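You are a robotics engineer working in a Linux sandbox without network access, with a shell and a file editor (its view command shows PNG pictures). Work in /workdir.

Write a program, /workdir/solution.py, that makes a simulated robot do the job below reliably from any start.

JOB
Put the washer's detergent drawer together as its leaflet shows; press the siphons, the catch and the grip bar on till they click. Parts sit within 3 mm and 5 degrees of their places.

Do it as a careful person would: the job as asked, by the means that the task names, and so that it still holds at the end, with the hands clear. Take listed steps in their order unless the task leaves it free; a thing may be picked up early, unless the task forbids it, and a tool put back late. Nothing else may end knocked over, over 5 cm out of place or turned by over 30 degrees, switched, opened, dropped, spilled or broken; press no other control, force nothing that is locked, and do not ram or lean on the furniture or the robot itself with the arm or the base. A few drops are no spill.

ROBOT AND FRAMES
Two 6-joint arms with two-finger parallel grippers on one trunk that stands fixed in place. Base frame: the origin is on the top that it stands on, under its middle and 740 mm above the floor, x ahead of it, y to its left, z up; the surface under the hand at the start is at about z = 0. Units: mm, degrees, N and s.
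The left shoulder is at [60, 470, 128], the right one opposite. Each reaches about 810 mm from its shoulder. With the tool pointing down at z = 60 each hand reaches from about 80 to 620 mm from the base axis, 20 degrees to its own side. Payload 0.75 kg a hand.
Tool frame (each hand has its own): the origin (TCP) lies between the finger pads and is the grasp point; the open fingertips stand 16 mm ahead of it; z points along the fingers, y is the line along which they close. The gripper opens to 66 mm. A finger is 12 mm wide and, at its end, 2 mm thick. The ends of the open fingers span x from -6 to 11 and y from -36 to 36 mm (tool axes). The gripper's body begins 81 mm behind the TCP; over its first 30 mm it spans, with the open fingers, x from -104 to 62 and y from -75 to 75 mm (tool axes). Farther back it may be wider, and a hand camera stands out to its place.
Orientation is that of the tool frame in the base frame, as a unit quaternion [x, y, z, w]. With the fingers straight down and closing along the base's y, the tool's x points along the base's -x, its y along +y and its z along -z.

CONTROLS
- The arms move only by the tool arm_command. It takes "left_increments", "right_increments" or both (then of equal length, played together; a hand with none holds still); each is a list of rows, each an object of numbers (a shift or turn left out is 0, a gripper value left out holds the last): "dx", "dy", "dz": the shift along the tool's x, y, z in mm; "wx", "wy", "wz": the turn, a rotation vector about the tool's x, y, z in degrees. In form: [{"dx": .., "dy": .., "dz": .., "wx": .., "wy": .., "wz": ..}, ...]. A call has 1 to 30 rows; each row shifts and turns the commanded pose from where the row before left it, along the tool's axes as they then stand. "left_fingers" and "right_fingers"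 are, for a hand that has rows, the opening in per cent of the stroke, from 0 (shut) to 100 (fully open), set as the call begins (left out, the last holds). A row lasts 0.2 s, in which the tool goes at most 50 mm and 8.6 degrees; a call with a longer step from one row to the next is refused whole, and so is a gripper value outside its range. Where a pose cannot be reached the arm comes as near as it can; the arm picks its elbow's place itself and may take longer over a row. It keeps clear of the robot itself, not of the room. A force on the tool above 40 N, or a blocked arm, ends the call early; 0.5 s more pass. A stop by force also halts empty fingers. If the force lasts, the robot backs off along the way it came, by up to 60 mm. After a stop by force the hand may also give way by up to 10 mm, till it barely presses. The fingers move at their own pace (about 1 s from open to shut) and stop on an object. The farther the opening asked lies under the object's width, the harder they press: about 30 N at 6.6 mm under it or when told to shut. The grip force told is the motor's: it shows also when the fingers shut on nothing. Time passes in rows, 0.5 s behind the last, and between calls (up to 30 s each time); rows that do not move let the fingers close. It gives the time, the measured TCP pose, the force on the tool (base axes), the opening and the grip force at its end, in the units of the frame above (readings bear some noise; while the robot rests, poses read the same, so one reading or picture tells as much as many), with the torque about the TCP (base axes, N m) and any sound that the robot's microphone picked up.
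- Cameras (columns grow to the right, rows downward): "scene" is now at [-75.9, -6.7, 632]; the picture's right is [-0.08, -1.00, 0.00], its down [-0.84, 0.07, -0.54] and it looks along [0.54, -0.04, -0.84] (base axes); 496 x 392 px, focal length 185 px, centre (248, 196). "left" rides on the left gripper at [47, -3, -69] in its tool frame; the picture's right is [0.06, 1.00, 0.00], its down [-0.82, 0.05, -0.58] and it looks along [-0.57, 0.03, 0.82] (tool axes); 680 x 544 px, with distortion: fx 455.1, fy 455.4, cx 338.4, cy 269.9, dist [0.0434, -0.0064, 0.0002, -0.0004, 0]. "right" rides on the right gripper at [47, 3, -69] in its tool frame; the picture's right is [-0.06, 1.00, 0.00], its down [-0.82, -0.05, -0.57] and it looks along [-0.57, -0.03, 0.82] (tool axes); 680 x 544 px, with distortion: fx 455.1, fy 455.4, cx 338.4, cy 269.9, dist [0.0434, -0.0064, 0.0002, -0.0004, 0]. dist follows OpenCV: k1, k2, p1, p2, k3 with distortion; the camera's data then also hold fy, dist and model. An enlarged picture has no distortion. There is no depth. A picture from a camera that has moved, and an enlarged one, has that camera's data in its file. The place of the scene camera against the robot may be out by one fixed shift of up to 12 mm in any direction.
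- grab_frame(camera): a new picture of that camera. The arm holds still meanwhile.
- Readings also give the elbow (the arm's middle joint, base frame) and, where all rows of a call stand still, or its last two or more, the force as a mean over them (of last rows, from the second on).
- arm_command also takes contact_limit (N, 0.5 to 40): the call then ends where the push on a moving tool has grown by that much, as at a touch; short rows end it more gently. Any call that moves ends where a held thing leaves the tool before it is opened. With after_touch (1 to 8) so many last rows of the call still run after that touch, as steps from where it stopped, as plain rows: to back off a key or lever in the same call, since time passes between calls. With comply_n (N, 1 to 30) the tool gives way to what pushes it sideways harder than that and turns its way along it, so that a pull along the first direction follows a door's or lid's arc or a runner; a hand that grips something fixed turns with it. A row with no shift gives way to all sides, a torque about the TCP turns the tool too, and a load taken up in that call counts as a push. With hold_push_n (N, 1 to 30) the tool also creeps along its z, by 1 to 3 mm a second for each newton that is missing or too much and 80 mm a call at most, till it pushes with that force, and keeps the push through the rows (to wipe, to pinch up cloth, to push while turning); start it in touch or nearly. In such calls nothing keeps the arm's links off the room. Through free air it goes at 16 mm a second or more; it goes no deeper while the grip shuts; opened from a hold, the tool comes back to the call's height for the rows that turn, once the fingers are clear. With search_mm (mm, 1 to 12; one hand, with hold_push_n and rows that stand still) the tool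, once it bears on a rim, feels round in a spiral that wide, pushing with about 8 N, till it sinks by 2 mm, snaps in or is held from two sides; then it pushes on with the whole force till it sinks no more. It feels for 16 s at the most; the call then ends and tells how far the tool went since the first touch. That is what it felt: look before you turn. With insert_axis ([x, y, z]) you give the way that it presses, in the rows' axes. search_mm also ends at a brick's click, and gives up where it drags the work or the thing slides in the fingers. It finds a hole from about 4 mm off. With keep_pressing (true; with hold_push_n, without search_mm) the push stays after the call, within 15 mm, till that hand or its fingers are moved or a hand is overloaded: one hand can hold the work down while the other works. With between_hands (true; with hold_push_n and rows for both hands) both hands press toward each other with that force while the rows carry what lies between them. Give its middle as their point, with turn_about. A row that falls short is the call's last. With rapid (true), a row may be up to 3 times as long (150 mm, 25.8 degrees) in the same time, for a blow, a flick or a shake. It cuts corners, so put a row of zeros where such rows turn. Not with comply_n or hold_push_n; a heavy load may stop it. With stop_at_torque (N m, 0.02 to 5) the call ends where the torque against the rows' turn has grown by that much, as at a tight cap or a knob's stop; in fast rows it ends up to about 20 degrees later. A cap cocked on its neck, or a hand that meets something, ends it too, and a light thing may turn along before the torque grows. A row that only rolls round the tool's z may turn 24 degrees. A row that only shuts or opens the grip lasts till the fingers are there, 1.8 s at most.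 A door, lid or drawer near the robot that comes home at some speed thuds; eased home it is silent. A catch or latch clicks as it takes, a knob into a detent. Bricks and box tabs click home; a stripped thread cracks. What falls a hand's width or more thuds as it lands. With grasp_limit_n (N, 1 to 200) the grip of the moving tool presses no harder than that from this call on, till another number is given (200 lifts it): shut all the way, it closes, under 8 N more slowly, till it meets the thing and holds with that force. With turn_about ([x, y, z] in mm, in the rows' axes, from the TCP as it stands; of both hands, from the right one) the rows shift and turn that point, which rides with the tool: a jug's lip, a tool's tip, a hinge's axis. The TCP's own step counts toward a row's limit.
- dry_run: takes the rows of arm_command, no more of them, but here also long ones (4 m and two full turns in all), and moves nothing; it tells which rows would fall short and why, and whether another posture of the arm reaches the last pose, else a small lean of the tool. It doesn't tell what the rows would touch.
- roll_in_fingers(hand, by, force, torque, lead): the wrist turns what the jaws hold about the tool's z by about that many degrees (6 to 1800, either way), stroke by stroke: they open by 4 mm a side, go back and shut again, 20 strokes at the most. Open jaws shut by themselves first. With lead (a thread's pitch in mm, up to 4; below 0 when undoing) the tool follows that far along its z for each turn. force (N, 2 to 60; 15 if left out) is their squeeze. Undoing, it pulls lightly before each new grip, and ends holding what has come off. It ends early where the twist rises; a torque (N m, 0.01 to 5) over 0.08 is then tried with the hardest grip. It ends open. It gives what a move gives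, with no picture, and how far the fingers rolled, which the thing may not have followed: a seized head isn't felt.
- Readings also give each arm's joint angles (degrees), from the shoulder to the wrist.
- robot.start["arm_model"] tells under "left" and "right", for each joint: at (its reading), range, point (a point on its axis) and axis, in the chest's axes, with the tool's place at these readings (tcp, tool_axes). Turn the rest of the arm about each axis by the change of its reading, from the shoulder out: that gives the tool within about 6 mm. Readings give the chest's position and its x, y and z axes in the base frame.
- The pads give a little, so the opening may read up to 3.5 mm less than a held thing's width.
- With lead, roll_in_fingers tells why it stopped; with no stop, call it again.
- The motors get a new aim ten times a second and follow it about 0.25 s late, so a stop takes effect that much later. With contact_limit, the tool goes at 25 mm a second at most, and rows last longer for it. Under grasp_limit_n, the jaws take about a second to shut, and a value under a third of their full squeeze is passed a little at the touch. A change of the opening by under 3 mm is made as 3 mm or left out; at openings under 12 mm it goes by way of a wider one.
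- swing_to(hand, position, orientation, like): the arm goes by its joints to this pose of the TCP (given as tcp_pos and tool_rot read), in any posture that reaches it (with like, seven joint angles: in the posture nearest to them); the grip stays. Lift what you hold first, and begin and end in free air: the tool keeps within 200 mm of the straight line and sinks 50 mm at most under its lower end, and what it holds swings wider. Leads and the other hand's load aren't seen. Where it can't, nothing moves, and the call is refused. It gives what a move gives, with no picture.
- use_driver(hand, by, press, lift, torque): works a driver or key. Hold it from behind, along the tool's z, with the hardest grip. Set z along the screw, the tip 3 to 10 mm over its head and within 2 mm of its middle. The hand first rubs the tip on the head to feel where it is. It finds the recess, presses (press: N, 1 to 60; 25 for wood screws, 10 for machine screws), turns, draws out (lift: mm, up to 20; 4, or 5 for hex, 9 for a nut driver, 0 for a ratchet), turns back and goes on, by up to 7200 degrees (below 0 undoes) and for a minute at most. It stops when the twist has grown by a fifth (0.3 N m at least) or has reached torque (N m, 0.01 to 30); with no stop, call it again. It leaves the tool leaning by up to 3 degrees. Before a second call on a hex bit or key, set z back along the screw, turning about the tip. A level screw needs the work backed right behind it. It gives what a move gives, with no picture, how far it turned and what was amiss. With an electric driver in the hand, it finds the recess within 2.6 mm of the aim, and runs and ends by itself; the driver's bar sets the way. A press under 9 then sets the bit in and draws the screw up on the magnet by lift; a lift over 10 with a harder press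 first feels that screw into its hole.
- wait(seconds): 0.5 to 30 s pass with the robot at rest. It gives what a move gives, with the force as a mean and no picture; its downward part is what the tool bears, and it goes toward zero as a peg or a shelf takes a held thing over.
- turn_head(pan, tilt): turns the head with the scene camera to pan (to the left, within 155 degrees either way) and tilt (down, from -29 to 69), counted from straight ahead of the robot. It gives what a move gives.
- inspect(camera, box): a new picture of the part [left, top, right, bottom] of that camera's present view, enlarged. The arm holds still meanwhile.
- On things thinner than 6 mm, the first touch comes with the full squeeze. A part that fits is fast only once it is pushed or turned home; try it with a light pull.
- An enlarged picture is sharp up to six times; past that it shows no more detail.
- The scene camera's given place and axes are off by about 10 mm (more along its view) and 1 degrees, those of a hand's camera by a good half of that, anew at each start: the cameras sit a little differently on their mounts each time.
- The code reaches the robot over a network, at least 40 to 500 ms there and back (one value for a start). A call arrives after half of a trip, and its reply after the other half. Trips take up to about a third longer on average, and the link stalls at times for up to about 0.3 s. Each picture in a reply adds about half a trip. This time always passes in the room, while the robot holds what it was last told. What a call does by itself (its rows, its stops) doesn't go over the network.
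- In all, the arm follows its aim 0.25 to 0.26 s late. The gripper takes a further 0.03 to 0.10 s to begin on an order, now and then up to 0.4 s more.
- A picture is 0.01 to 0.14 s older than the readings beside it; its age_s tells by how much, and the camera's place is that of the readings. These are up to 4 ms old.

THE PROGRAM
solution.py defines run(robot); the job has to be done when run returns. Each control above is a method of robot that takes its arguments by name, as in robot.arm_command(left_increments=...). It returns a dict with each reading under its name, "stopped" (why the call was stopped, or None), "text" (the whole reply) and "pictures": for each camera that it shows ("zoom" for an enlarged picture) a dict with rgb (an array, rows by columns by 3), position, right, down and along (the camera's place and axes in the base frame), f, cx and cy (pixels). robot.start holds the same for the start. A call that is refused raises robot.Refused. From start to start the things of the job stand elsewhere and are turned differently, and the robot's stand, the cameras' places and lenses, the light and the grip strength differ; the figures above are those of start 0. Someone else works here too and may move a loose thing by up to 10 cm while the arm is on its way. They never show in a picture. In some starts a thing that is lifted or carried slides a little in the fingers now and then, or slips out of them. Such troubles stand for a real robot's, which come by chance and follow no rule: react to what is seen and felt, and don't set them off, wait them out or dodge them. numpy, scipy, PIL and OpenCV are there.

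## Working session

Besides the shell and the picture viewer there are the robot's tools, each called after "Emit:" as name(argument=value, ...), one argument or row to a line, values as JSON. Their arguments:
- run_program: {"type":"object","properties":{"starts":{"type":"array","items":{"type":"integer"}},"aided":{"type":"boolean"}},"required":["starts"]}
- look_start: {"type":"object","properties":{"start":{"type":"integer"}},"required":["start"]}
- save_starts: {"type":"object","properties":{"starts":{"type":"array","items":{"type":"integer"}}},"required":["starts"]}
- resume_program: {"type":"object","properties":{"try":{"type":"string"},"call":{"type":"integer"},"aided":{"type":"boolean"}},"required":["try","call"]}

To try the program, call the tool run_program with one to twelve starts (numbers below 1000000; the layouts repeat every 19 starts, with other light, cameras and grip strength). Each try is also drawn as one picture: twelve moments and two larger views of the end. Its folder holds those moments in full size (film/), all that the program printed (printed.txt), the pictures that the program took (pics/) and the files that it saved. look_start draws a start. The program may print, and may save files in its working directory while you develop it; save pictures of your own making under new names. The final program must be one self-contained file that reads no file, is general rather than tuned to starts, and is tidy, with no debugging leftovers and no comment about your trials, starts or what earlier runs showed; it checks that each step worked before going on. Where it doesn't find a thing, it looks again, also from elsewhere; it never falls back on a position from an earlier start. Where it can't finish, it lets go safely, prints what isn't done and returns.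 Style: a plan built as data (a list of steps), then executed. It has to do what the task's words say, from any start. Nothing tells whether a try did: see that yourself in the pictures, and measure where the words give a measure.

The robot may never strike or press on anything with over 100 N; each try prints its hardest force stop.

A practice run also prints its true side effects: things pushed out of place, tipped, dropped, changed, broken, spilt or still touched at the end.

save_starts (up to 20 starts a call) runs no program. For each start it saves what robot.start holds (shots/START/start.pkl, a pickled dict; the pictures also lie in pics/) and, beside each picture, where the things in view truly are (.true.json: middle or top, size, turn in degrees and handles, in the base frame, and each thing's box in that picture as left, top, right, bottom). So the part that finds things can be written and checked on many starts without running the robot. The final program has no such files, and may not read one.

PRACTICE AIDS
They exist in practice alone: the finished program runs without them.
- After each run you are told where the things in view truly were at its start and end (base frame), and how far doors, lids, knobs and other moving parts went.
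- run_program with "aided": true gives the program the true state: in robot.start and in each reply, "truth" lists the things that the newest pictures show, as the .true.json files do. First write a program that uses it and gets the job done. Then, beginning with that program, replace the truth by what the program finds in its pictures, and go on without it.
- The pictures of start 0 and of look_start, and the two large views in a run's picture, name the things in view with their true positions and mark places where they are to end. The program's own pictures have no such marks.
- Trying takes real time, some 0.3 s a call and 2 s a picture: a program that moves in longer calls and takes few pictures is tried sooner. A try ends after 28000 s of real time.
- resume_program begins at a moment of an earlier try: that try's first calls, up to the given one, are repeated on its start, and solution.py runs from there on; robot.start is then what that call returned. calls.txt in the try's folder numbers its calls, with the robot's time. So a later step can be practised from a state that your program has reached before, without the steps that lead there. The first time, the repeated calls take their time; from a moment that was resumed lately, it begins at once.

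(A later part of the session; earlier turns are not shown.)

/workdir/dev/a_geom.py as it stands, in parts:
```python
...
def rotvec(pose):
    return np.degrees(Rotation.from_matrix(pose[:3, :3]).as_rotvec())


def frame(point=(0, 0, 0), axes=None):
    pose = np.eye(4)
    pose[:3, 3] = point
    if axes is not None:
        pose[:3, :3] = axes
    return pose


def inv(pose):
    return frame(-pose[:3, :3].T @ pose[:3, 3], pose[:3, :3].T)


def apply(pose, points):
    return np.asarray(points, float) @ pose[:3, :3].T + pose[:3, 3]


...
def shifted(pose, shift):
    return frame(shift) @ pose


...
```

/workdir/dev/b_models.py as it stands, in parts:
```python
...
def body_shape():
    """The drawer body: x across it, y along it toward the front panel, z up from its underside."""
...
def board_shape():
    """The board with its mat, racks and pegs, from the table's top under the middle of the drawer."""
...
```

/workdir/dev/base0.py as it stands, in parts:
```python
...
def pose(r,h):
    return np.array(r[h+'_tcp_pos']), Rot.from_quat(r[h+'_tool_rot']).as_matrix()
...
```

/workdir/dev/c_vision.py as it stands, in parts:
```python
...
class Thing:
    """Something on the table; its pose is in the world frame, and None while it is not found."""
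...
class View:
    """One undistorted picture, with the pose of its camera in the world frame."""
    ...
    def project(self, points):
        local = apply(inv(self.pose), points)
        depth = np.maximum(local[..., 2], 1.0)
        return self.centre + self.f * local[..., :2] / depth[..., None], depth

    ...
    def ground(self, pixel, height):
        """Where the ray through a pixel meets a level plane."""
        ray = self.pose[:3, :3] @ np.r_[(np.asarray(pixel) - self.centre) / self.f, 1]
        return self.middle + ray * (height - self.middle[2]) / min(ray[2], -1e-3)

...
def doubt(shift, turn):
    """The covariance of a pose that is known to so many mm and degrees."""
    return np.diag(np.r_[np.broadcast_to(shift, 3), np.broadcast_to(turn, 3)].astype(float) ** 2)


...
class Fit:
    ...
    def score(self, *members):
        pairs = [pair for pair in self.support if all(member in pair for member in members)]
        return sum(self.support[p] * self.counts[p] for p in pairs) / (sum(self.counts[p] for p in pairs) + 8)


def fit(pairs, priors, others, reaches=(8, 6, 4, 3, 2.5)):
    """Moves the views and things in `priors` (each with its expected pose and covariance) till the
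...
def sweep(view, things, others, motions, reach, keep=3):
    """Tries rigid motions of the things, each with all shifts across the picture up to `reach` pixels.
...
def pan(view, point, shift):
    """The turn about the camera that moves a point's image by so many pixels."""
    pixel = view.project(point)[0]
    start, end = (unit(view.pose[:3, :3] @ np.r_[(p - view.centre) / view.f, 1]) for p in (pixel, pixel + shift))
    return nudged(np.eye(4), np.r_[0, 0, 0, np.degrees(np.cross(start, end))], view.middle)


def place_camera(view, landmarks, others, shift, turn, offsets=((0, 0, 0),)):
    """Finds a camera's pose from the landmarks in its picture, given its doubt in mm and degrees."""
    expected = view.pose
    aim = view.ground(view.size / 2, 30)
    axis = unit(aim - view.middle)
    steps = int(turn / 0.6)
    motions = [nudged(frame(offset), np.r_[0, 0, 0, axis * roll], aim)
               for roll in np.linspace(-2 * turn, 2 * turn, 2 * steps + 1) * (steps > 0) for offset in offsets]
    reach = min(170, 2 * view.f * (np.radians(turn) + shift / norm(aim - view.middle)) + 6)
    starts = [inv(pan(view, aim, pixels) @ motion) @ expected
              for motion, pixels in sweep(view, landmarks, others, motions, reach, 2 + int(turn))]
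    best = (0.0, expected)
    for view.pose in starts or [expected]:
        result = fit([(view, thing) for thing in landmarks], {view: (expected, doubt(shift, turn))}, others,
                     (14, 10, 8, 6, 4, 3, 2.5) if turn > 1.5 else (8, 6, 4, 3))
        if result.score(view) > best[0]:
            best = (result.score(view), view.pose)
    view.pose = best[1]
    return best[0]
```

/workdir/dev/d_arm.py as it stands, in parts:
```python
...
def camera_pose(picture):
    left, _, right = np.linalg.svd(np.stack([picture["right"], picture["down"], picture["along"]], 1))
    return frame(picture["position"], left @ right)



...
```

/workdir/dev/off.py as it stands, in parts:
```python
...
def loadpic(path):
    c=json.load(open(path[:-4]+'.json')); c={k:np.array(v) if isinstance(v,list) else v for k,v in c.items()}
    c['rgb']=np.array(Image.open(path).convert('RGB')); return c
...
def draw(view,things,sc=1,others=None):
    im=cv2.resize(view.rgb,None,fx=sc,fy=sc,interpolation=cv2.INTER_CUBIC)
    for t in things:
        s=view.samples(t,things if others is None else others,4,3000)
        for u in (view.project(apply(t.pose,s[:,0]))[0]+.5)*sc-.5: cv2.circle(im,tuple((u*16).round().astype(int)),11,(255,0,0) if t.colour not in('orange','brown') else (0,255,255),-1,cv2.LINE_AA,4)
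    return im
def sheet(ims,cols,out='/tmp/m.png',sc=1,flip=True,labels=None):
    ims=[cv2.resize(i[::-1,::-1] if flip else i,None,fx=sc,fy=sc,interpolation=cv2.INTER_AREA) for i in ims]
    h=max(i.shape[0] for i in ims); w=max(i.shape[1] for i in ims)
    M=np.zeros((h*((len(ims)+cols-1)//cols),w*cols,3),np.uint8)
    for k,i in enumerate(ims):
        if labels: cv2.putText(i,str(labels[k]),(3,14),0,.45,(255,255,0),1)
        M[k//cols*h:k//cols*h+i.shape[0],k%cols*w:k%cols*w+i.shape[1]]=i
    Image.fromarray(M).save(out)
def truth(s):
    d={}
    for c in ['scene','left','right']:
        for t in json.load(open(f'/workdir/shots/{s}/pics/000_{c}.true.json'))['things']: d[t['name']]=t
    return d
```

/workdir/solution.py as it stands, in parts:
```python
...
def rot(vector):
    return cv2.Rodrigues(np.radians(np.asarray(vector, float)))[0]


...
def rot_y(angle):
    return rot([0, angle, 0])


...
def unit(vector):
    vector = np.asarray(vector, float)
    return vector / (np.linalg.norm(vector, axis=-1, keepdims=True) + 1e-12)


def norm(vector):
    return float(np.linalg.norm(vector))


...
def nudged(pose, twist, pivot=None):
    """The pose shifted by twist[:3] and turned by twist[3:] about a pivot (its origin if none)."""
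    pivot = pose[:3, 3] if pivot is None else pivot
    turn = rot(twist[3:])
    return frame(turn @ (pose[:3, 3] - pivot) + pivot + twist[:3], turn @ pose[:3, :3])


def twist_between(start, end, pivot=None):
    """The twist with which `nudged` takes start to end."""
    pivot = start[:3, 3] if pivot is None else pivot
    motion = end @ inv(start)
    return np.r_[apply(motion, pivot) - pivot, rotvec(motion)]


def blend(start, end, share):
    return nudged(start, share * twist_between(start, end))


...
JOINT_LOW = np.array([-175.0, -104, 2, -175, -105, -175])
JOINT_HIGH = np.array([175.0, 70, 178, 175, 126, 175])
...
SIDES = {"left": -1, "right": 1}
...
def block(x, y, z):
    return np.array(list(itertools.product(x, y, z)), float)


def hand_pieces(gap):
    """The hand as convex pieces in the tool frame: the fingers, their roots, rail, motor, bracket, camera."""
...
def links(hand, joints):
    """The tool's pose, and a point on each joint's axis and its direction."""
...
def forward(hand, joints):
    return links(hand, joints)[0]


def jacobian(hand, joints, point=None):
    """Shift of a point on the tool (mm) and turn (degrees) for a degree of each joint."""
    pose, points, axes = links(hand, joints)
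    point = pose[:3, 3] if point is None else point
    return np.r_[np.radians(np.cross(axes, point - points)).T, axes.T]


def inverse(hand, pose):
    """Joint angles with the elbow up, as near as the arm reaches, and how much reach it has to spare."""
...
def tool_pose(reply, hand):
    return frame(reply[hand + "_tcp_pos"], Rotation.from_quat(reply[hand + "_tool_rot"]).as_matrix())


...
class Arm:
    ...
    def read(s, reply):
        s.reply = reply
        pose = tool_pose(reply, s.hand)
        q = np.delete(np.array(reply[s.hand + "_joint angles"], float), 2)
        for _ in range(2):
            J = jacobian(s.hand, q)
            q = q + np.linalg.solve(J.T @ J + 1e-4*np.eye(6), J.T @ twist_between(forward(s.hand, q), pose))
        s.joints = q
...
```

View /workdir/start0/pics/000_scene.png

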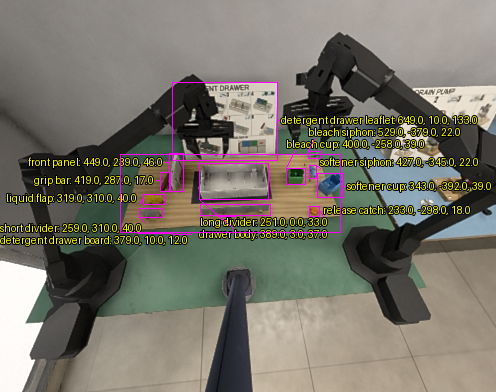

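```bash
cd /workdir; ls runs/009_start0 runs/009_start0/pics | head -80; cat runs/009_start0/calls.txt | cut -c1-150 | head -60; cat dev/loc9.py; cat dev/mont.py
```

```text
runs/009_start0:
calls.txt
film
film.png
log.pkl
pics
printed.txt
solution.py

runs/009_start0/pics:
000_left.json
000_left.png
000_right.json
000_right.png
000_scene.json
000_scene.png
005_zoom.json
005_zoom.png
008_zoom.json
008_zoom.png
012_zoom.json
012_zoom.png
015_zoom.json
015_zoom.png
020_zoom.json
020_zoom.png
024_zoom.json
024_zoom.png
027_zoom.json
027_zoom.png
031_zoom.json
031_zoom.png
035_zoom.json
035_zoom.png
040_zoom.json
040_zoom.png
044_zoom.json
044_zoom.png
048_zoom.json
048_zoom.png
051_zoom.json
051_zoom.png
055_zoom.json
055_zoom.png
059_zoom.json
059_zoom.png
062_zoom.json
062_zoom.png
066_zoom.json
066_zoom.png
070_zoom.json
070_zoom.png
1 2.1 s arm_command
2 4.6 s arm_command
3 5.8 s arm_command
4 6.1 s inspect
5 8.5 s arm_command
6 9.7 s arm_command
7 10.0 s inspect
8 13.7 s arm_command
9 14.9 s arm_command
10 15.2 s inspect
11 17.4 s arm_command
12 18.6 s arm_command
13 18.9 s inspect
14 24.1 s arm_command
15 25.3 s arm_command
16 25.7 s inspect
17 28.4 s arm_command
18 29.7 s arm_command
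19 30.0 s inspect
20 32.8 s arm_command
21 34.1 s arm_command
22 34.4 s inspect
23 38.6 s arm_command
24 39.8 s arm_command
25 40.1 s inspect
26 44.5 s arm_command
27 45.7 s arm_command
28 46.0 s inspect
29 49.3 s arm_command
30 51.7 s arm_command
31 53.0 s arm_command
32 53.3 s inspect
33 55.6 s arm_command
34 56.9 s arm_command
35 57.2 s inspect
36 60.8 s arm_command
37 62.0 s arm_command
38 62.3 s inspect
39 64.6 s arm_command
40 65.8 s arm_command
41 66.1 s inspect
42 71.3 s arm_command
43 72.5 s arm_command
44 72.9 s inspect
45 75.6 s arm_command
46 76.8 s arm_command
47 77.2 s inspect
48 80.0 s arm_command
49 81.2 s arm_command
50 81.5 s inspect
51 85.8 s arm_command
52 87.1 s arm_command
53 87.5 s inspect
54 91.9 s arm_command
55 93.2 s arm_command
56 93.5 s inspect
57 96.7 s arm_command
import os; os.environ['OPENBLAS_NUM_THREADS']='1'
exec(open('/workdir/dev/off.py').read())
cv2.setNumThreads(1)
body=Thing('body',body_shape(),'white'); board=Thing('board',board_shape())
out={}
for s in eval(sys.argv[1]):
    D=f'/workdir/runs/009_start{s}/'; log=pickle.load(open(D+'log.pkl','rb')); fs=sorted(glob.glob(D+'pics/*zoom.png'))
    c=truth(s)['detergent drawer board']['centre']; board.pose=frame([c[0]+10,c[1]-10,0]); body.pose=frame([c[0]+10,c[1]-10,11])
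    res=[]; t0=time.time()
    for (h,pc,r,cmd),f in zip(log,fs):
        p=loadpic(f); M=startmount(s,h); v=View(p,camera_pose(pc),own_screens(M),[.93,1,1.08])
        C=v.pose; best=(0,C)
        for d in (0,-12,12,-24,24):
            v.pose=shifted(C,C[:3,2]*d)
            sc=place_camera(v,[body,board],[body,board],12,4.5)
            if sc>best[0]: best=(sc,v.pose)
            if sc>.85: break
        v.pose=best[1]
        for k in range(2): sc=fit([(v,body),(v,board)],{v:(v.pose,doubt(20,5))},[body,board],(14,10,8,6,4,3,2.5)).score(v)
        R=fit([(v,body),(v,board)],{v:(v.pose,doubt(50,15))},[body,board],(4,3,2.5))
        res.append((h,f,camera_pose(pc),v.pose,R.score(v),M,r,R.covariance[v]))
    print(s,np.array([r[4] for r in res]),round((time.time()-t0)/len(res),2)); out[s]=res
pickle.dump(out,open(sys.argv[2],'wb'))
import sys,glob
from PIL import Image, ImageDraw
# usage: mont.py out cols rot scale files...
out=sys.argv[1]; cols=int(sys.argv[2]); rot=int(sys.argv[3]); sc=float(sys.argv[4]); fs=sys.argv[5:]
ims=[Image.open(f).convert('RGB').rotate(rot) for f in fs]
ims=[i.resize((int(i.width*sc),int(i.height*sc)),Image.LANCZOS) for i in ims]
w=max(i.width for i in ims); h=max(i.height for i in ims)
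M=Image.new('RGB',(w*cols,h*((len(ims)+cols-1)//cols)))
for k,i in enumerate(ims):
    ImageDraw.Draw(i).text((3,3),fs[k].split('/')[-1],fill=(255,255,0))
    M.paste(i,((k%cols)*w,(k//cols)*h))
M.save(out)
```

```bash
cd /workdir; cat > /tmp/a.py <<'E'
exec(open('/workdir/dev/off.py').read())
L=pickle.load(open('/workdir/dev/loc9.pkl','rb'))
ims=[];labs=[]
for i,r in enumerate(L[0]):
    T=r[3]; a=T[:3,2]
    print(i,r[0],T[:3,3].round(),'az',round(np.degrees(np.arctan2(a[1],a[0]))),'el',round(np.degrees(np.arcsin(-a[2]))),round(r[4],2))
    ims.append(loadpic(r[1])['rgb']); labs.append(i)
sheet(ims,5,sc=.45,flip=False,labels=labs)
for s in range(19):
    T=truth(s)
    print(s,' '.join('%s(%d,%d,%d y%d t%d)'%(n[:2]+n.split()[-1][:2],*T[n]['centre'],T[n]['yaw'],T[n]['tilt']) for n in ['drawer body','softener cup','bleach cup','softener siphon','bleach siphon','release catch','front panel','grip bar'] if n in T))
E
python3 /tmp/a.py
```

```text
0 left [219. 171. 344.] az -46 el 54 0.82
1 left [203.  24. 329.] az -4 el 58 0.88
2 left [373. 225. 283.] az -91 el 50 0.81
3 left [457. 138. 304.] az -123 el 60 0.86
4 left [281.   5. 307.] az 28 el 69 0.82
5 left [253. 332. 403.] az -4 el 63 0.87
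6 left [341. 508. 381.] az -60 el 60 0.78
7 left [317. 171. 359.] az 49 el 59 0.86
8 left [177. 224. 381.] az -71 el 69 0.84
9 right [ 222. -186.  357.] az 46 el 57 0.81
10 right [208. -27. 327.] az 0 el 59 0.88
11 right [ 382. -233.  287.] az 97 el 54 0.8
12 right [ 469. -144.  297.] az 136 el 62 0.62
13 right [284.  -6. 303.] az -34 el 68 0.88
14 right [ 262. -328.  410.] az 0 el 67 0.8
15 right [ 347. -511.  387.] az 68 el 64 0.73
16 right [ 321. -168.  357.] az -53 el 58 0.88
17 right [ 186. -230.  388.] az 73 el 74 0.84
0 drbo(389,3,37 y-90 t0) socu(343,-392,39 y-58 t0) blcu(400,-258,39 y-94 t0) sosi(427,-345,22 y-104 t80) blsi(529,-379,22 y24 t80) reca(233,-298,18 y58 t90) frpa(449,239,46 y-90 t0) grba(419,287,17 y-104 t0)
1 drbo(389,4,37 y-90 t0) socu(555,-363,38 y-173 t12) blcu(384,-230,39 y-90 t0) sosi(437,-467,13 y87 t80) blsi(461,-405,16 y-38 t110) reca(323,-272,18 y178 t90) frpa(411,398,46 y93 t0) grba(555,291,15 y-104 t10)
2 drbo(389,3,37 y-90 t0) socu(357,-397,39 y151 t0) blcu(384,-230,39 y-90 t0) sosi(479,-253,22 y-71 t80) blsi(505,-376,22 y-70 t80) reca(175,-49,9 y-143 t90) frpa(432,262,46 y-72 t0) grba(494,388,17 y158 t0)
3 drbo(389,-47,37 y-90 t0) socu(507,-341,39 y90 t0) blcu(390,-324,39 y177 t0) sosi(399,-467,16 y-101 t110) blsi(353,-420,22 y27 t80) reca(210,36,18 y35 t90) frpa(422,219,46 y160 t0) grba(389,355,17 y-161 t0)
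4 drbo(389,4,37 y-90 t0) socu(559,-272,37 y-114 t11) blcu(383,-258,39 y91 t0) sosi(345,-418,13 y-142 t79) blsi(598,-374,13 y153 t80) reca(180,-120,13 y-114 t180) frpa(518,249,46 y1 t0) grba(408,299,17 y21 t0)
5 drbo(389,4,37 y-90 t0) socu(477,-269,39 y30 t0) blcu(353,-413,36 y-2 t16) sosi(535,-365,22 y101 t80) blsi(352,-310,22 y-109 t80) reca(303,-282,18 y32 t90) frpa(456,416,46 y-137 t0) grba(532,289,17 y155 t0)
6 drbo(389,4,37 y-90 t0) socu(517,-398,39 y-12 t0) blcu(347,-252,39 y175 t0) sosi(437,-375,22 y171 t80) blsi(538,-239,22 y162 t80) reca(187,-115,9 y35 t90) frpa(490,330,46 y80 t0) grba(403,395,17 y66 t0)
7 drbo(339,4,37 y-90 t0) socu(424,-230,39 y-90 t0) blcu(342,-271,39 y-163 t0) sosi(324,-416,16 y-66 t110) blsi(457,-381,22 y-30 t80) frpa(306,406,46 y107 t0)
8 drbo(339,4,37 y-90 t0) socu(424,-230,39 y-90 t0) blcu(298,-271,39 y79 t0) sosi(376,-360,22 y-146 t80) blsi(312,-412,16 y-108 t110) frpa(486,294,46 y86 t0) grba(343,315,17 y36 t0)
9 drbo(389,4,37 y-90 t0) socu(531,-259,39 y162 t0) blcu(370,-218,39 y89 t0) sosi(386,-279,22 y-101 t80) blsi(446,-373,22 y175 t80) reca(216,-187,17 y51 t79) frpa(386,352,46 y163 t0)
10 drbo(389,3,37 y-90 t0) socu(559,-280,37 y33 t10) blcu(364,-397,39 y-54 t0) sosi(382,-258,22 y-32 t80) blsi(448,-415,15 y-103 t99) reca(193,64,9 y-137 t90) frpa(461,403,46 y-161 t0) grba(371,339,17 y-156 t0)
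11 drbo(389,4,37 y-90 t0) socu(471,-243,39 y20 t0) blcu(384,-230,39 y-90 t0) sosi(533,-314,22 y-179 t80) blsi(490,-379,22 y-111 t80) reca(310,-326,18 y-2 t90) frpa(449,239,46 y-90 t0) grba(506,383,17 y136 t0)
12 drbo(389,3,37 y-90 t0) socu(371,-414,36 y180 t16) blcu(384,-230,39 y-90 t0) sosi(350,-327,22 y-13 t80) blsi(540,-230,21 y30 t71) reca(194,-128,12 y26 t74) frpa(476,262,46 y-91 t0) grba(538,331,17 y124 t0)
13 drbo(389,3,37 y-90 t0) socu(508,-299,39 y131 t0) blcu(341,-385,39 y90 t0) sosi(563,-384,14 y-77 t78) blsi(414,-367,22 y-101 t80) reca(158,85,9 y-34 t90) frpa(440,336,46 y-165 t0) grba(355,312,17 y-16 t0)
14 drbo(389,3,37 y-90 t0) socu(565,-291,37 y40 t9) blcu(391,-249,39 y76 t0) blsi(361,-416,14 y-63 t94) reca(317,-218,18 y-108 t90) frpa(435,267,46 y-32 t0) grba(427,408,17 y-46 t0)
15 drbo(389,3,37 y-90 t0) socu(474,-230,39 y-90 t0) blcu(351,-241,39 y74 t0) sosi(427,-345,22 y-140 t80) blsi(510,-405,16 y-64 t110) reca(180,-119,9 y144 t90) frpa(388,466,13 y-103 t101) grba(508,302,17 y71 t0)
16 drbo(389,-47,37 y-90 t0) socu(485,-294,39 y-65 t0) blcu(384,-280,39 y-90 t0) sosi(452,-431,22 y88 t80) blsi(501,-434,22 y-53 t79) reca(301,-387,18 y99 t90) frpa(420,238,46 y-93 t0) grba(402,339,17 y162 t0)
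17 drbo(389,4,37 y-90 t0) socu(483,-240,39 y96 t0) blcu(378,-262,39 y2 t0) sosi(496,-447,13 y-138 t80) blsi(349,-366,22 y-141 t80) reca(309,-317,18 y100 t90) frpa(541,270,46 y97 t0) grba(462,356,17 y-104 t0)
18 drbo(389,4,37 y-90 t0) socu(507,-408,38 y-39 t11) blcu(485,-226,39 y-130 t0) sosi(403,-250,22 y-120 t80) blsi(368,-341,22 y-95 t80) frpa(595,320,11 y-102 t90) grba(372,352,17 y19 t0)
```

View /tmp/m.png

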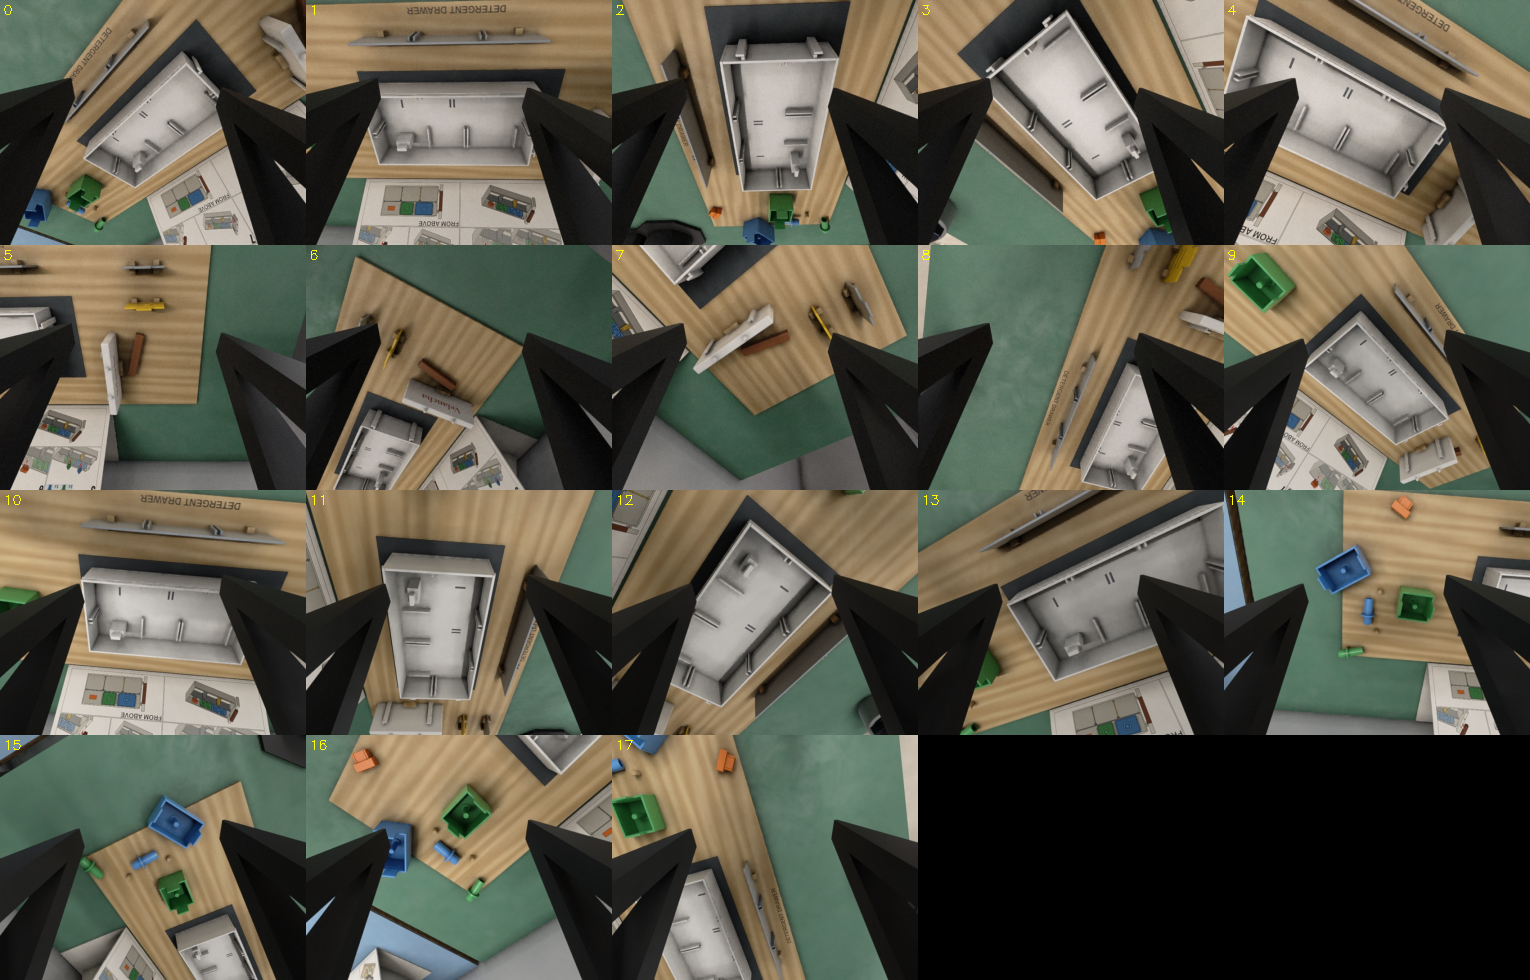

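```bash
cd /workdir; sed -n '/^def run/,$p' runs/009_start0/solution.py; cat dev/bundle.py | head -80
```

```text
def run(robot):
    b=B(robot); log=[]
    park={'left':frame([250,400,300],DOWN),'right':frame([250,-400,300],DOWN)}
    b.go('right',park['right'])
    for h,s in (('left',1),('right',-1)):
        for P,dist,az,el in [((370,20,40),380,-45,55),((370,20,40),330,0,60),((370,20,40),330,-90,50),((370,20,40),300,-125,60),((370,60,40),300,30,70),
              ((440,330,10),440,0,65),((440,330,10),420,-60,62),((440,330,10),400,55,60),((220,100,10),400,-70,70)]:
            T=b.look_pose(h,(P[0],s*P[1],P[2]),dist,s*az,el)
            if not b.go(h,T): continue
            b.play(h,[b.cmd[h]]*2)
            c=robot.inspect(camera=h,box=[0,0,680,544])['pictures']['zoom']
            log.append((h,{k:v for k,v in c.items() if k!='rgb'},{k:v for k,v in b.r.items() if k not in('pictures','text')},b.cmd[h]))
        b.go(h,park[h])
    pickle.dump(log,open('log.pkl','wb'))
exec(open('/workdir/dev/a_geom.py').read()); exec(open('/workdir/dev/v0.py').read())
def group(ids,D):
    pics=[Pic(D%i) for i in ids]; G=[]
    for p in pics:
        if G and norm(G[-1][0].read[:3,3]-p.read[:3,3])<5: G[-1].append(p)
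        else: G.append([p])
    return G
def pts_for(shape,base,eye):
    """points of `shape` with the topology of `base`"""
    rows=shape.raw_creases(); shape.creases=rows[base.mask]
    p,r,t,o=shape.edges(eye); return p+r
import builtins
_spread=spread; _ring=ring; COUNTS=[]; MODE=['free']; POS=[0]
def spread(low,high,spacing):
    c=max(1,int(round((high-low)/spacing)))
    if MODE[0]=='rec': COUNTS.append(c)
    if MODE[0]=='play': c=COUNTS[POS[0]]; POS[0]+=1
    return low+(np.arange(c)+.5)*(high-low)/c
def ring(radius,z,x=0.,y=0.,spacing=.8):
    n=4*int(2+np.pi*radius/spacing/2)
    if MODE[0]=='rec': COUNTS.append(n)
    if MODE[0]=='play': n=COUNTS[POS[0]]; POS[0]+=1
    a=np.linspace(0,2*np.pi,n,endpoint=False); out=np.stack([np.cos(a),np.sin(a),0*a],1)
    return out*radius+[x,y,z],np.cross(UP,out)
def bundle(make,par,fixed,obs,sched=(10,8,6,5,4,3,3),sigma=2.0):
    """obs: list of [pic,T] with T the part's pose in that pic's world"""
    names=[n for n in par if n not in fixed]
    for reach in sched:
        H=np.eye(len(names))*(reach/3/sigma)**2; g=np.zeros(len(names)); keep=[]; tot=[]
        base=make(par); rows=base.raw_creases(); mask=base.free_creases(rows)
        for ob in obs:
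            pic,T=ob; eye=apply(inv(T),pic.T[:3,3])
            def P_of(pp,mode):
                MODE[0]=mode; POS[0]=0
                if mode=='rec': COUNTS.clear()
                s=make(pp); s.creases=s.raw_creases()[mask]; p,r,t,o=s.edges(eye); MODE[0]='free'; return p+r,s
            P0,s0=P_of(par,'rec'); k,P,t,o=samples(pic,s0,T,4)
            if len(k)<20: continue
            W=apply(T,P); uv,n,e,s=match(pic,W,t@T[:3,:3].T,reach); piv=W.mean(0); J=jac(pic,W,n,piv)
            A=np.zeros((len(k),len(names)))
            for j,nm in enumerate(names):
                P1,_=P_of({**par,nm:par[nm]+1e-4},'play')
                if len(P1)==len(P0): A[:,j]=(J[:,:3]*(((P1-P0)[k]/1e-4)@T[:3,:3].T)).sum(1)
            w=s/(1+(e/(reach/3))**2); Hp=J.T@(J*w[:,None])+np.eye(6)*.05; X=J.T@(A*w[:,None]); gp=J.T@(w*e)
            H+=A.T@(A*w[:,None])-X.T@np.linalg.solve(Hp,X); g+=A.T@(w*e)-X.T@np.linalg.solve(Hp,gp)
            keep.append((ob,Hp,X,gp,piv)); tot.append((s*np.exp(-.5*e**2/1.5**2)).mean())
        d=np.linalg.solve(H,g)
        for nm,v in zip(names,d): par[nm]+=v
        for ob,Hp,X,gp,piv in keep: ob[1]=nudged(ob[1],np.linalg.solve(Hp,gp-X@d),piv)
    sd=np.sqrt(np.diag(np.linalg.inv(H)))
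    print(' '.join(f'{n}={par[n]:.2f}'+('?' if s>.2 else '') for n,s in zip(names,sd))); print('scores',np.array(tot))
    return par
```

```bash
cd /workdir; cat > /tmp/a.py <<'E'
import os; os.environ['OPENBLAS_NUM_THREADS']='1'
exec(open('/workdir/dev/off.py').read()); cv2.setNumThreads(1)
body=Thing('body',body_shape(),None,frame([0,0,11])); board=Thing('board',board_shape(),None,np.eye(4))
ims=[]
for s in range(19):
    d=pickle.load(open(f'/workdir/shots/{s}/start.pkl','rb')); p=d['pictures']['scene']; C=camera_pose(p)
    t0=time.time(); v=View(p,C,[],np.ones(3))
    best=(0,None)
    for x in (300,380,460):
        v.pose=shifted(C,[-x,0,0])
        sc=place_camera(v,[body,board],[body,board],50,1.5)
        if sc>best[0]: best=(sc,v.pose)
    v.pose=best[1]; W=C@inv(v.pose); c=truth(s)['detergent drawer board']['centre']
    spot=apply(C@inv(v.pose),[0,0,0]); px=v.project(np.array([0,0,30.]))[0]; v.pose=C; g=v.ground(px,30); v.pose=best[1]
    print(s,round(best[0],2),(spot-[c[0]+10,c[1]-10,0]).round(),(g-[c[0]+10,c[1]-10,30]).round(),rotvec(W).round(1),round(time.time()-t0,2))
    ims.append(draw(v,[body,board])[100:280,90:400])
sheet(ims,5,flip=False)
E
python3 /tmp/a.py; python3 - <<'E'
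import pickle
d=pickle.load(open('/workdir/shots/0/start.pkl','rb')); print(d.keys()); print(d['text'][-1500:])
E
```

```text
0 0.76 [ 4. 14. -9.] [-3. 13.  0.] [ 0.4  0.3 -0.1] 0.27
1 0.72 [ 8. 13.  8.] [14. 13.  0.] [-0.2 -0.1 -0.1] 0.16
2 0.74 [ 0.  2. 16.] [13.  2.  0.] [0.1 0.1 0.4] 0.15
3 0.68 [ 3. -5. -9.] [-4. -4.  0.] [-0.6  0.6 -0.5] 0.14
4 0.72 [ 7. -4. -9.] [ 0. -4.  0.] [-0.2 -0.4  1. ] 0.15
5 0.63 [30. -1. 30.] [ 81. -11.   0.] [-0.9  0.8  0.4] 0.14
6 0.75 [-15.   9. -19.] [-28.   9.   0.] [-0.2  1.6  0.9] 0.15
7 0.66 [13. 13. -0.] [12. 12.  0.] [0.  0.1 0.2] 0.14
8 0.73 [  6. -38.  20.] [ 32. -47.   0.] [-0.  -0.5 -0. ] 0.14
9 0.66 [ 49. -30. -38.] [-21. -12.   0.] [-1.5  0.8 -0.7] 0.14
10 0.75 [ 18.   1. -21.] [2. 1. 0.] [-0.3  0.4  0.5] 0.13
11 0.7 [23. 44. 11.] [40. 40.  0.] [-0.1  0.3  0.6] 0.15
12 0.74 [  3.  -5. -11.] [-5. -5.  0.] [-0.3  0.6  0.3] 0.17
13 0.68 [-21. -14. -18.] [-40.  -5.   0.] [-0.9  0.8 -0.7] 0.16
14 0.68 [ -6.  17. -17.] [-15.  30.   0.] [-0.  -0.3  0.2] 0.18
15 0.74 [-0. 10. -4.] [-3. 10.  0.] [-0.5 -0.1  1.7] 0.17
16 0.75 [ 8.  9. 27.] [30.  8.  0.] [ 0.  -0.4 -0.2] 0.18
17 0.72 [ 23. -27.  17.] [ 48. -30.   0.] [ 0.   0.3 -0.7] 0.14
18 0.66 [ -1.  27. -22.] [-31.  -4.   0.] [-0.   0.4  0.5] 0.16
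dict_keys(['stopped', 'text', 'time_s', 'left_tcp_pos', 'left_tool_rot', 'left_wrist_force', 'left_moment', 'left_finger_gap', 'left_grip_force', 'left_joint angles', 'left_elbow', 'right_tcp_pos', 'right_tool_rot', 'right_wrist_force', 'right_moment', 'right_finger_gap', 'right_grip_force', 'right_joint angles', 'right_elbow', 'chest position', 'chest axes', 'head pan, tilt', 'pictures', 'arm_model'])
time_s: 0.0
left_tcp_pos: [348.3, 66.5, 230.2]
left_tool_rot: [0.0, 1.0, 0.005, -0.004]
left_wrist_force: [-0.2, 0.1, -1.3]
left_moment: [0.0, 0.01, 0.02]
left_finger_gap: 66.0
left_grip_force: 0.0
left_joint angles: [54.5, 31.9, 0.0, 42.9, 0.0, 106.0, 54.4]
left_elbow: [182.0, 299.8, 351.1]
right_tcp_pos: [289.1, -204.2, 310.5]
right_tool_rot: [-0.001, 1.0, -0.003, -0.004]
right_wrist_force: [-0.6, 0.4, 1.0]
right_moment: [-0.05, 0.01, -0.01]
right_finger_gap: 66.0
right_grip_force: 0.0
right_joint angles: [49.2, 1.1, 0.0, 72.8, 0.1, 106.8, 49.1]
right_elbow: [102.9, -421.0, 426.9]
chest position: [0.1, 0.0, 128.2]
chest axes: [[1.0, 0.0, 0.0], [0.0, 1.0, 0.0], [0.0, 0.0, 1.0]]
head pan, tilt: [-4.6, 57.3]
```

```bash
cd /workdir; cat > dev/e_arm.py <<'E'


# ---------------------------------------------------------------- moving an arm

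STROKE = 66.0
ROW_KEYS = ("dx", "dy", "dz", "wx", "wy", "wz")
DEAD_BAND = np.array([0.11, 0.85, 0.32, 0.08, 0.14, 0.08])
STIFFNESS = np.array([1.4, 2.1, 1.4, 0.35, 0.35, 0.35])
# How far an arm may differ from its readings: the joints' zeros, the stand's place, the hand's seat.
BUILD_DOUBT = np.r_[1.5, 1.5, 1, 3, 2, 3, 20, 20, 4, 0.7, 0.7, 3, 1.5, 1.5, 1.5, 0.6, 0.6, 0.6]
ARM_SCATTER = doubt(0.9, 0.16)


class Setback(Exception):
    """Something didn't go as planned; the step is taken up afresh."""


@cache
def hand_cloud(gap):
    """Points over the hand in the tool frame, dense at the fingertips, and the radius each stands for."""
    weights = np.array([(a, b, 40 - a - b) for a in range(41) for b in range(41 - a)]) / 40
    points = np.concatenate([(weights @ piece[ConvexHull(piece).simplices]).reshape(-1, 3)
                             for piece in hand_pieces(gap)])
    size = np.select([points[:, 2] > 0, points[:, 2] > -44], [2.0, 4.5], 14.0)
    keep = np.unique(np.c_[np.floor(points / size[:, None]), size], axis=0, return_index=True)[1]
    return points[keep], 0.6 * (size[keep] - 1.5)


class Arm:
    """One arm. It learns from its camera how its true pose differs from its readings."""

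    def __init__(self, robot, hand):
        self.robot, self.hand, self.mate = robot, hand, None
        self.told_mount = inv(tool_pose(robot.start, hand)) @ camera_pose(robot.start["pictures"][hand])
        self.mount, self.stand, self.balance = self.told_mount, np.eye(4), np.ones(3)
        self.errors, self.covariance, self.fixes = np.zeros(18), np.diag(BUILD_DOUBT ** 2), []
        self.load = self.grip = None
        self.read(robot.start)
        self.aim, self.lag = self.joints, np.zeros(6)
        self.home = inverse(hand, frame([260, -420 * SIDES[hand], 260], rot_y(180)))[0]

    def read(self, reply):
        self.joints = np.delete(np.array(reply[self.hand + "_joint angles"], float), 2)
        self.joints = self.joints_at(tool_pose(reply, self.hand))
        self.gap = float(reply[self.hand + "_finger_gap"])

    def joints_at(self, told):
        """The joint angles, near the present ones, at which the tool reads this pose."""
        joints = self.joints
        for _ in range(2):
            rates = jacobian(self.hand, joints)
            miss = twist_between(forward(self.hand, joints), told)
            joints = joints + np.linalg.solve(rates.T @ rates + 1e-3 * np.eye(6), rates.T @ miss)
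        return joints

    def build(self, errors):
        """The stand's pose in the world, the joints' zeros and the tool's pose on the wrist."""
        return nudged(self.stand, errors[6:12]), errors[:6], frame(errors[12:15], rot(errors[15:]))

    def tool(self, joints=None, errors=None):
        stand, zeros, seat = self.build(self.errors if errors is None else errors)
        return stand @ forward(self.hand, (self.joints if joints is None else joints) + zeros) @ seat

    def solve(self, pose, spare=15):
        """The joint angles that put the tool there, or None if the arm can't take that pose with ease."""
        stand, zeros, seat = self.build(self.errors)
        joints, left = inverse(self.hand, inv(stand) @ pose @ inv(seat))
        joints = joints - zeros
        within = (joints > JOINT_LOW + 5).all() and (joints < JOINT_HIGH - 5).all()
        return joints if within and left >= spare and joints[4] > 14 else None

    def cloud(self, joints, gap):
        """World points over the hand and the links, and the radius each stands for."""
        stand, zeros, _ = self.build(self.errors)
        points, radii = hand_cloud(round(gap))
        bones = links(self.hand, joints + zeros)[1][1:4]
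        bones = np.concatenate([np.linspace(start, end, 10) for start, end in zip(bones, bones[1:])])
        return np.r_[apply(self.tool(joints), points), apply(stand, bones)], np.r_[radii, [48] * len(bones)]

    def hulls(self):
        """The hand and the links as convex pieces in the world."""
        stand, zeros, _ = self.build(self.errors)
        bones = apply(stand, links(self.hand, self.joints + zeros)[1][1:4])
        cube = block(*[(-32, 32)] * 3)
        return [apply(self.tool(), piece) for piece in hand_pieces(self.gap)] + [
            np.r_[start + cube, end + cube] for start, end in zip(bones, bones[1:])]

    def sensitivity(self, joints):
        """How the camera's pose changes with each of the errors."""
        camera = self.tool(joints) @ self.mount
        return np.stack([twist_between(camera, self.tool(joints, self.errors + step) @ self.mount) / 0.1
                         for step in 0.1 * np.eye(18)], 1)

    def camera_doubt(self, joints):
        rates = self.sensitivity(joints)
        return rates @ self.covariance @ rates.T + ARM_SCATTER

    def learn(self, joints, camera, covariance):
        """Takes in that the camera was seen to stand there, and refits the errors to all such fixes."""
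        self.fixes.append((joints, camera, np.linalg.inv(covariance + ARM_SCATTER), self.sensitivity(joints)))
        for _ in range(3):
            matrix = np.diag(BUILD_DOUBT ** -2)
            vector = -matrix @ self.errors
            for joints, camera, weight, rates in self.fixes:
                miss = twist_between(self.tool(joints) @ self.mount, camera)
                weight = weight / (1 + miss @ weight @ miss / 30) if len(self.fixes) > 2 else weight
                matrix = matrix + rates.T @ weight @ rates
                vector = vector + rates.T @ weight @ miss
            self.errors = self.errors + np.linalg.solve(matrix, vector)
        self.covariance = np.linalg.inv(matrix)

    def send(self, aims, **options):
        """Commands these joint angles, one to a row, and returns the last reply."""
        rows = []
        while len(rows) < len(aims):
            step = inv(forward(self.hand, ([self.aim] + aims)[len(rows)])) @ forward(self.hand, aims[len(rows)])
            if norm(step[:3, 3]) > 48 or norm(rotvec(step)) > 8.3:
                aims.insert(len(rows), (([self.aim] + aims)[len(rows)] + aims[len(rows)]) / 2)
            else:
                rows.append(dict(zip(ROW_KEYS, map(float, [*step[:3, 3], *rotvec(step)]))))
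        for first in range(0, len(rows), 30):
            reply = self.robot.arm_command(**{self.hand + "_increments": rows[first:first + 30]}, **options)
            self.read(reply)
            self.mate.read(reply)
            if self.load:
                self.load.pose = self.tool() @ self.grip
            self.aim = self.joints + self.lag if reply["stopped"] else aims[-1]
            if reply["stopped"]:
                break
        return reply

    def follow(self, path, rest=2, trust=0.45):
        """Goes along a path of joint angles, aiming far enough ahead to overcome the joints' friction."""
        aims, slack, last = [], np.zeros(6), self.joints
        for joints in path:
            slack, last = np.clip(slack + (joints - last) / 0.3, -1, 1), joints
            aims.append(joints + self.lag + DEAD_BAND * slack)
        reply = self.send(aims + aims[-1:] * rest)
        if reply["stopped"]:
            raise Setback(f"the {self.hand} arm was stopped: {reply['stopped']}")
        self.lag = self.lag + trust * np.clip(path[-1] - self.joints, -1.5, 1.5)

    def travel(self, goal):
        """Goes straight by its joints, gently at both ends."""
        start = self.joints
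        poses = [forward(self.hand, joints) for joints in np.linspace(start, goal, 7)]
        steps = np.array([twist_between(*pair) for pair in zip(poses, poses[1:])])
        rows = np.maximum(np.linalg.norm(steps[:, :3], axis=1) / 30, np.linalg.norm(steps[:, 3:], axis=1) / 5.3).sum()
        self.follow([start + share * (goal - start) for share in eased(rows * (1.3 if self.load else 1) + 1)], trust=0.3)

    def line(self, goal, pace):
        """The joint angles along a straight way of the tool, about `pace` mm to a row."""
        start = self.tool()
        twist = twist_between(start, goal)
        path = [self.solve(blend(start, goal, share), 2)
                for share in eased(max(norm(twist[:3]), 4 * norm(twist[3:])) / pace)]
        if any(joints is None for joints in path):
            raise Setback(f"the way is out of the {self.hand} arm's reach")
        return path

    def glide(self, goal, pace=10.0, trust=0.3):
        self.follow(self.line(goal, pace), trust=trust)

    def settle(self, goal, points, across=0.8, down=2.0, tries=4):
        """Corrects the pose in free air till these points of the tool are that near their places."""
        for _ in range(tries):
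            miss = apply(goal, points) - apply(self.tool(), points)
            if np.linalg.norm(miss[:, :2], axis=1).max() < across and np.abs(miss[:, 2]).max() < down:
                break
            self.follow(self.line(goal, 10))

    def set_gap(self, gap, rows=6):
        self.send([self.aim] * rows, **{self.hand + "_fingers": float(np.clip(100 * gap / STROKE, 0, 100))})


def eased(count):
    """Shares of a way, from row to row, with a gentle start and end."""
    shares = np.linspace(0, 1, int(np.ceil(max(count, 0.5))) + 1)[1:]
    return shares ** 2 * (3 - 2 * shares)
E
python3 - <<'E'
import re
s=open('/workdir/dev/c_vision.py').read()
i=s.index('def place_camera')
s=s[:i]+'''def place_camera(view, landmarks, others, covariance, offsets=((0, 0, 0),)):
    """Finds a camera's pose from the landmarks in its picture, given the doubt about it. Returns the fit."""
    expected = view.pose
    shift, turn = (float(np.sqrt(np.linalg.eigvalsh(part)[-1])) for part in (covariance[:3, :3], covariance[3:, 3:]))
    aim = view.ground(view.size / 2, 30)
    axis = unit(aim - view.middle)
    steps = int(turn / 0.6)
    motions = [nudged(frame(offset), np.r_[0, 0, 0, axis * roll], aim)
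               for roll in np.linspace(-2 * turn, 2 * turn, 2 * steps + 1) * (steps > 0) for offset in offsets]
    reach = min(170, 2 * view.f * (np.radians(turn) + shift / norm(aim - view.middle)) + 6)
    starts = [inv(pan(view, aim, pixels) @ motion) @ expected
              for motion, pixels in sweep(view, landmarks, others, motions, reach, 2 + int(turn))]
    results = []
    for view.pose in starts or [expected]:
        result = fit([(view, thing) for thing in landmarks], {view: (expected, covariance)}, others,
                     (14, 10, 8, 6, 4, 3, 2.5) if turn > 1.5 else (8, 6, 4, 3))
        results.append((result, view.pose))
    result, view.pose = max(results, key=lambda entry: entry[0].score(view))
    return result
'''
open('/workdir/dev/c_vision.py','w').write(s)
E
cat > /tmp/a.py <<'E'
exec(open('/workdir/dev/off.py').read())
t0=time.time(); p,r=hand_cloud(30); print(len(p),time.time()-t0, np.unique(r,return_counts=True))
for f in ['014_start0','015_start0','013_start0','012_start0','011_start0']:
    print(f,os.listdir('/workdir/runs/'+f))
E
python3 /tmp/a.py; sed -n '/^def run/,$p' runs/011_start0/solution.py | head -50; head -c 2500 runs/011_start0/printed.txt
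```

```text
1322 0.07887506484985352 (array([0.3, 1.8, 7.5]), array([312, 472, 538]))
014_start0 ['film', 'calls.txt', 'solution.py', 'printed.txt', 'pics', 'log.pkl', 'film.png']
015_start0 ['film', 'calls.txt', 'solution.py', 'printed.txt', 'pics', 'log.pkl', 'film.png']
013_start0 ['film', 'calls.txt', 'solution.py', 'printed.txt', 'pics', 'log.pkl', 'film.png']
012_start0 ['film', 'calls.txt', 'solution.py', 'printed.txt', 'pics', 'log.pkl', 'film.png']
011_start0 ['film', 'calls.txt', 'solution.py', 'printed.txt', 'pics', 'log.pkl', 'film.png']
def run(robot):
    b=B(robot); log=[]
    b.go('left',frame([250,400,300],DOWN))
    h='right'; q0=np.array([53,22,82,0,46.,0]); T=fk(h,q0); 
    q0=ik(h,frame([400,-20,100],Rz(53)@Ry(-30)@DOWN)); T=fk(h,q0); b.go(h,T)
    amp=np.array([.6,.9,1.6,1.0,1.0,1.0])
    def rec(tag):
        r=b.r; log.append((tag,r['time_s'],ik(h,b.cmd[h]),ik(h,tcp(r,h)),r[h+'_joint angles'],r[h+'_wrist_force'],r[h+'_moment'],r[h+'_tcp_pos'],r[h+'_tool_rot']))
    rec('a')
    for u in [0]*5+list(np.linspace(0,1,11))+[1]*3+['w']*2+list(np.linspace(1,-1,21))+['w']*2+list(np.linspace(-1,1,11))+[0]+['w']*2:
        if u=='w': b.r=robot.wait(seconds=4); rec('w')
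        else: b.play(h,[fk(h,q0+amp*u)]); rec('s')
    pickle.dump(log,open('log.pkl','wb'))
```

```bash
cd /workdir; cat > /tmp/a.py <<'E'
exec(open('/workdir/dev/off.py').read())
for f in ['011_start0','011_start2']:
    L=pickle.load(open(f'/workdir/runs/{f}/log.pkl','rb'))
    A=[];B=[]
    for tag,t,aim,q,qa,F,M,p,r in L:
        J=jacobian('right',q); tau=np.degrees(J[:3].T@np.array(F))/1000+J[3:].T@np.array(M)
        A.append(aim-q);B.append(tau)
    A=np.array(A);B=np.array(B)
    for j in range(6):
        c=np.polyfit(A[:,j],B[:,j],1); print(j,c.round(3),'res',np.std(np.polyval(c,A[:,j])-B[:,j]).round(3),'span',np.ptp(A[:,j]).round(2),np.ptp(B[:,j]).round(2))
E
python3 /tmp/a.py
```

```text
0 [-1.11  0.06] res 0.309 span 0.51 1.52
1 [-1.65 -0.44] res 0.816 span 2.34 4.44
2 [-5.17  0.32] res 1.121 span 1.2 5.97
3 [-0.09  0.02] res 0.11 span 0.84 0.51
4 [-2.35 -0.52] res 0.697 span 0.85 3.29
5 [-0.08 -0.01] res 0.048 span 0.98 0.2
0 [-1.11  0.1 ] res 0.306 span 0.59 1.38
1 [-1.4  -0.26] res 0.676 span 2.18 3.99
2 [-2.    0.17] res 1.304 span 1.06 5.32
3 [-0.11  0.03] res 0.114 span 0.89 0.48
4 [-2.24 -0.16] res 0.425 span 1.06 3.06
5 [-0.11 -0.01] res 0.035 span 1.05 0.17
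```

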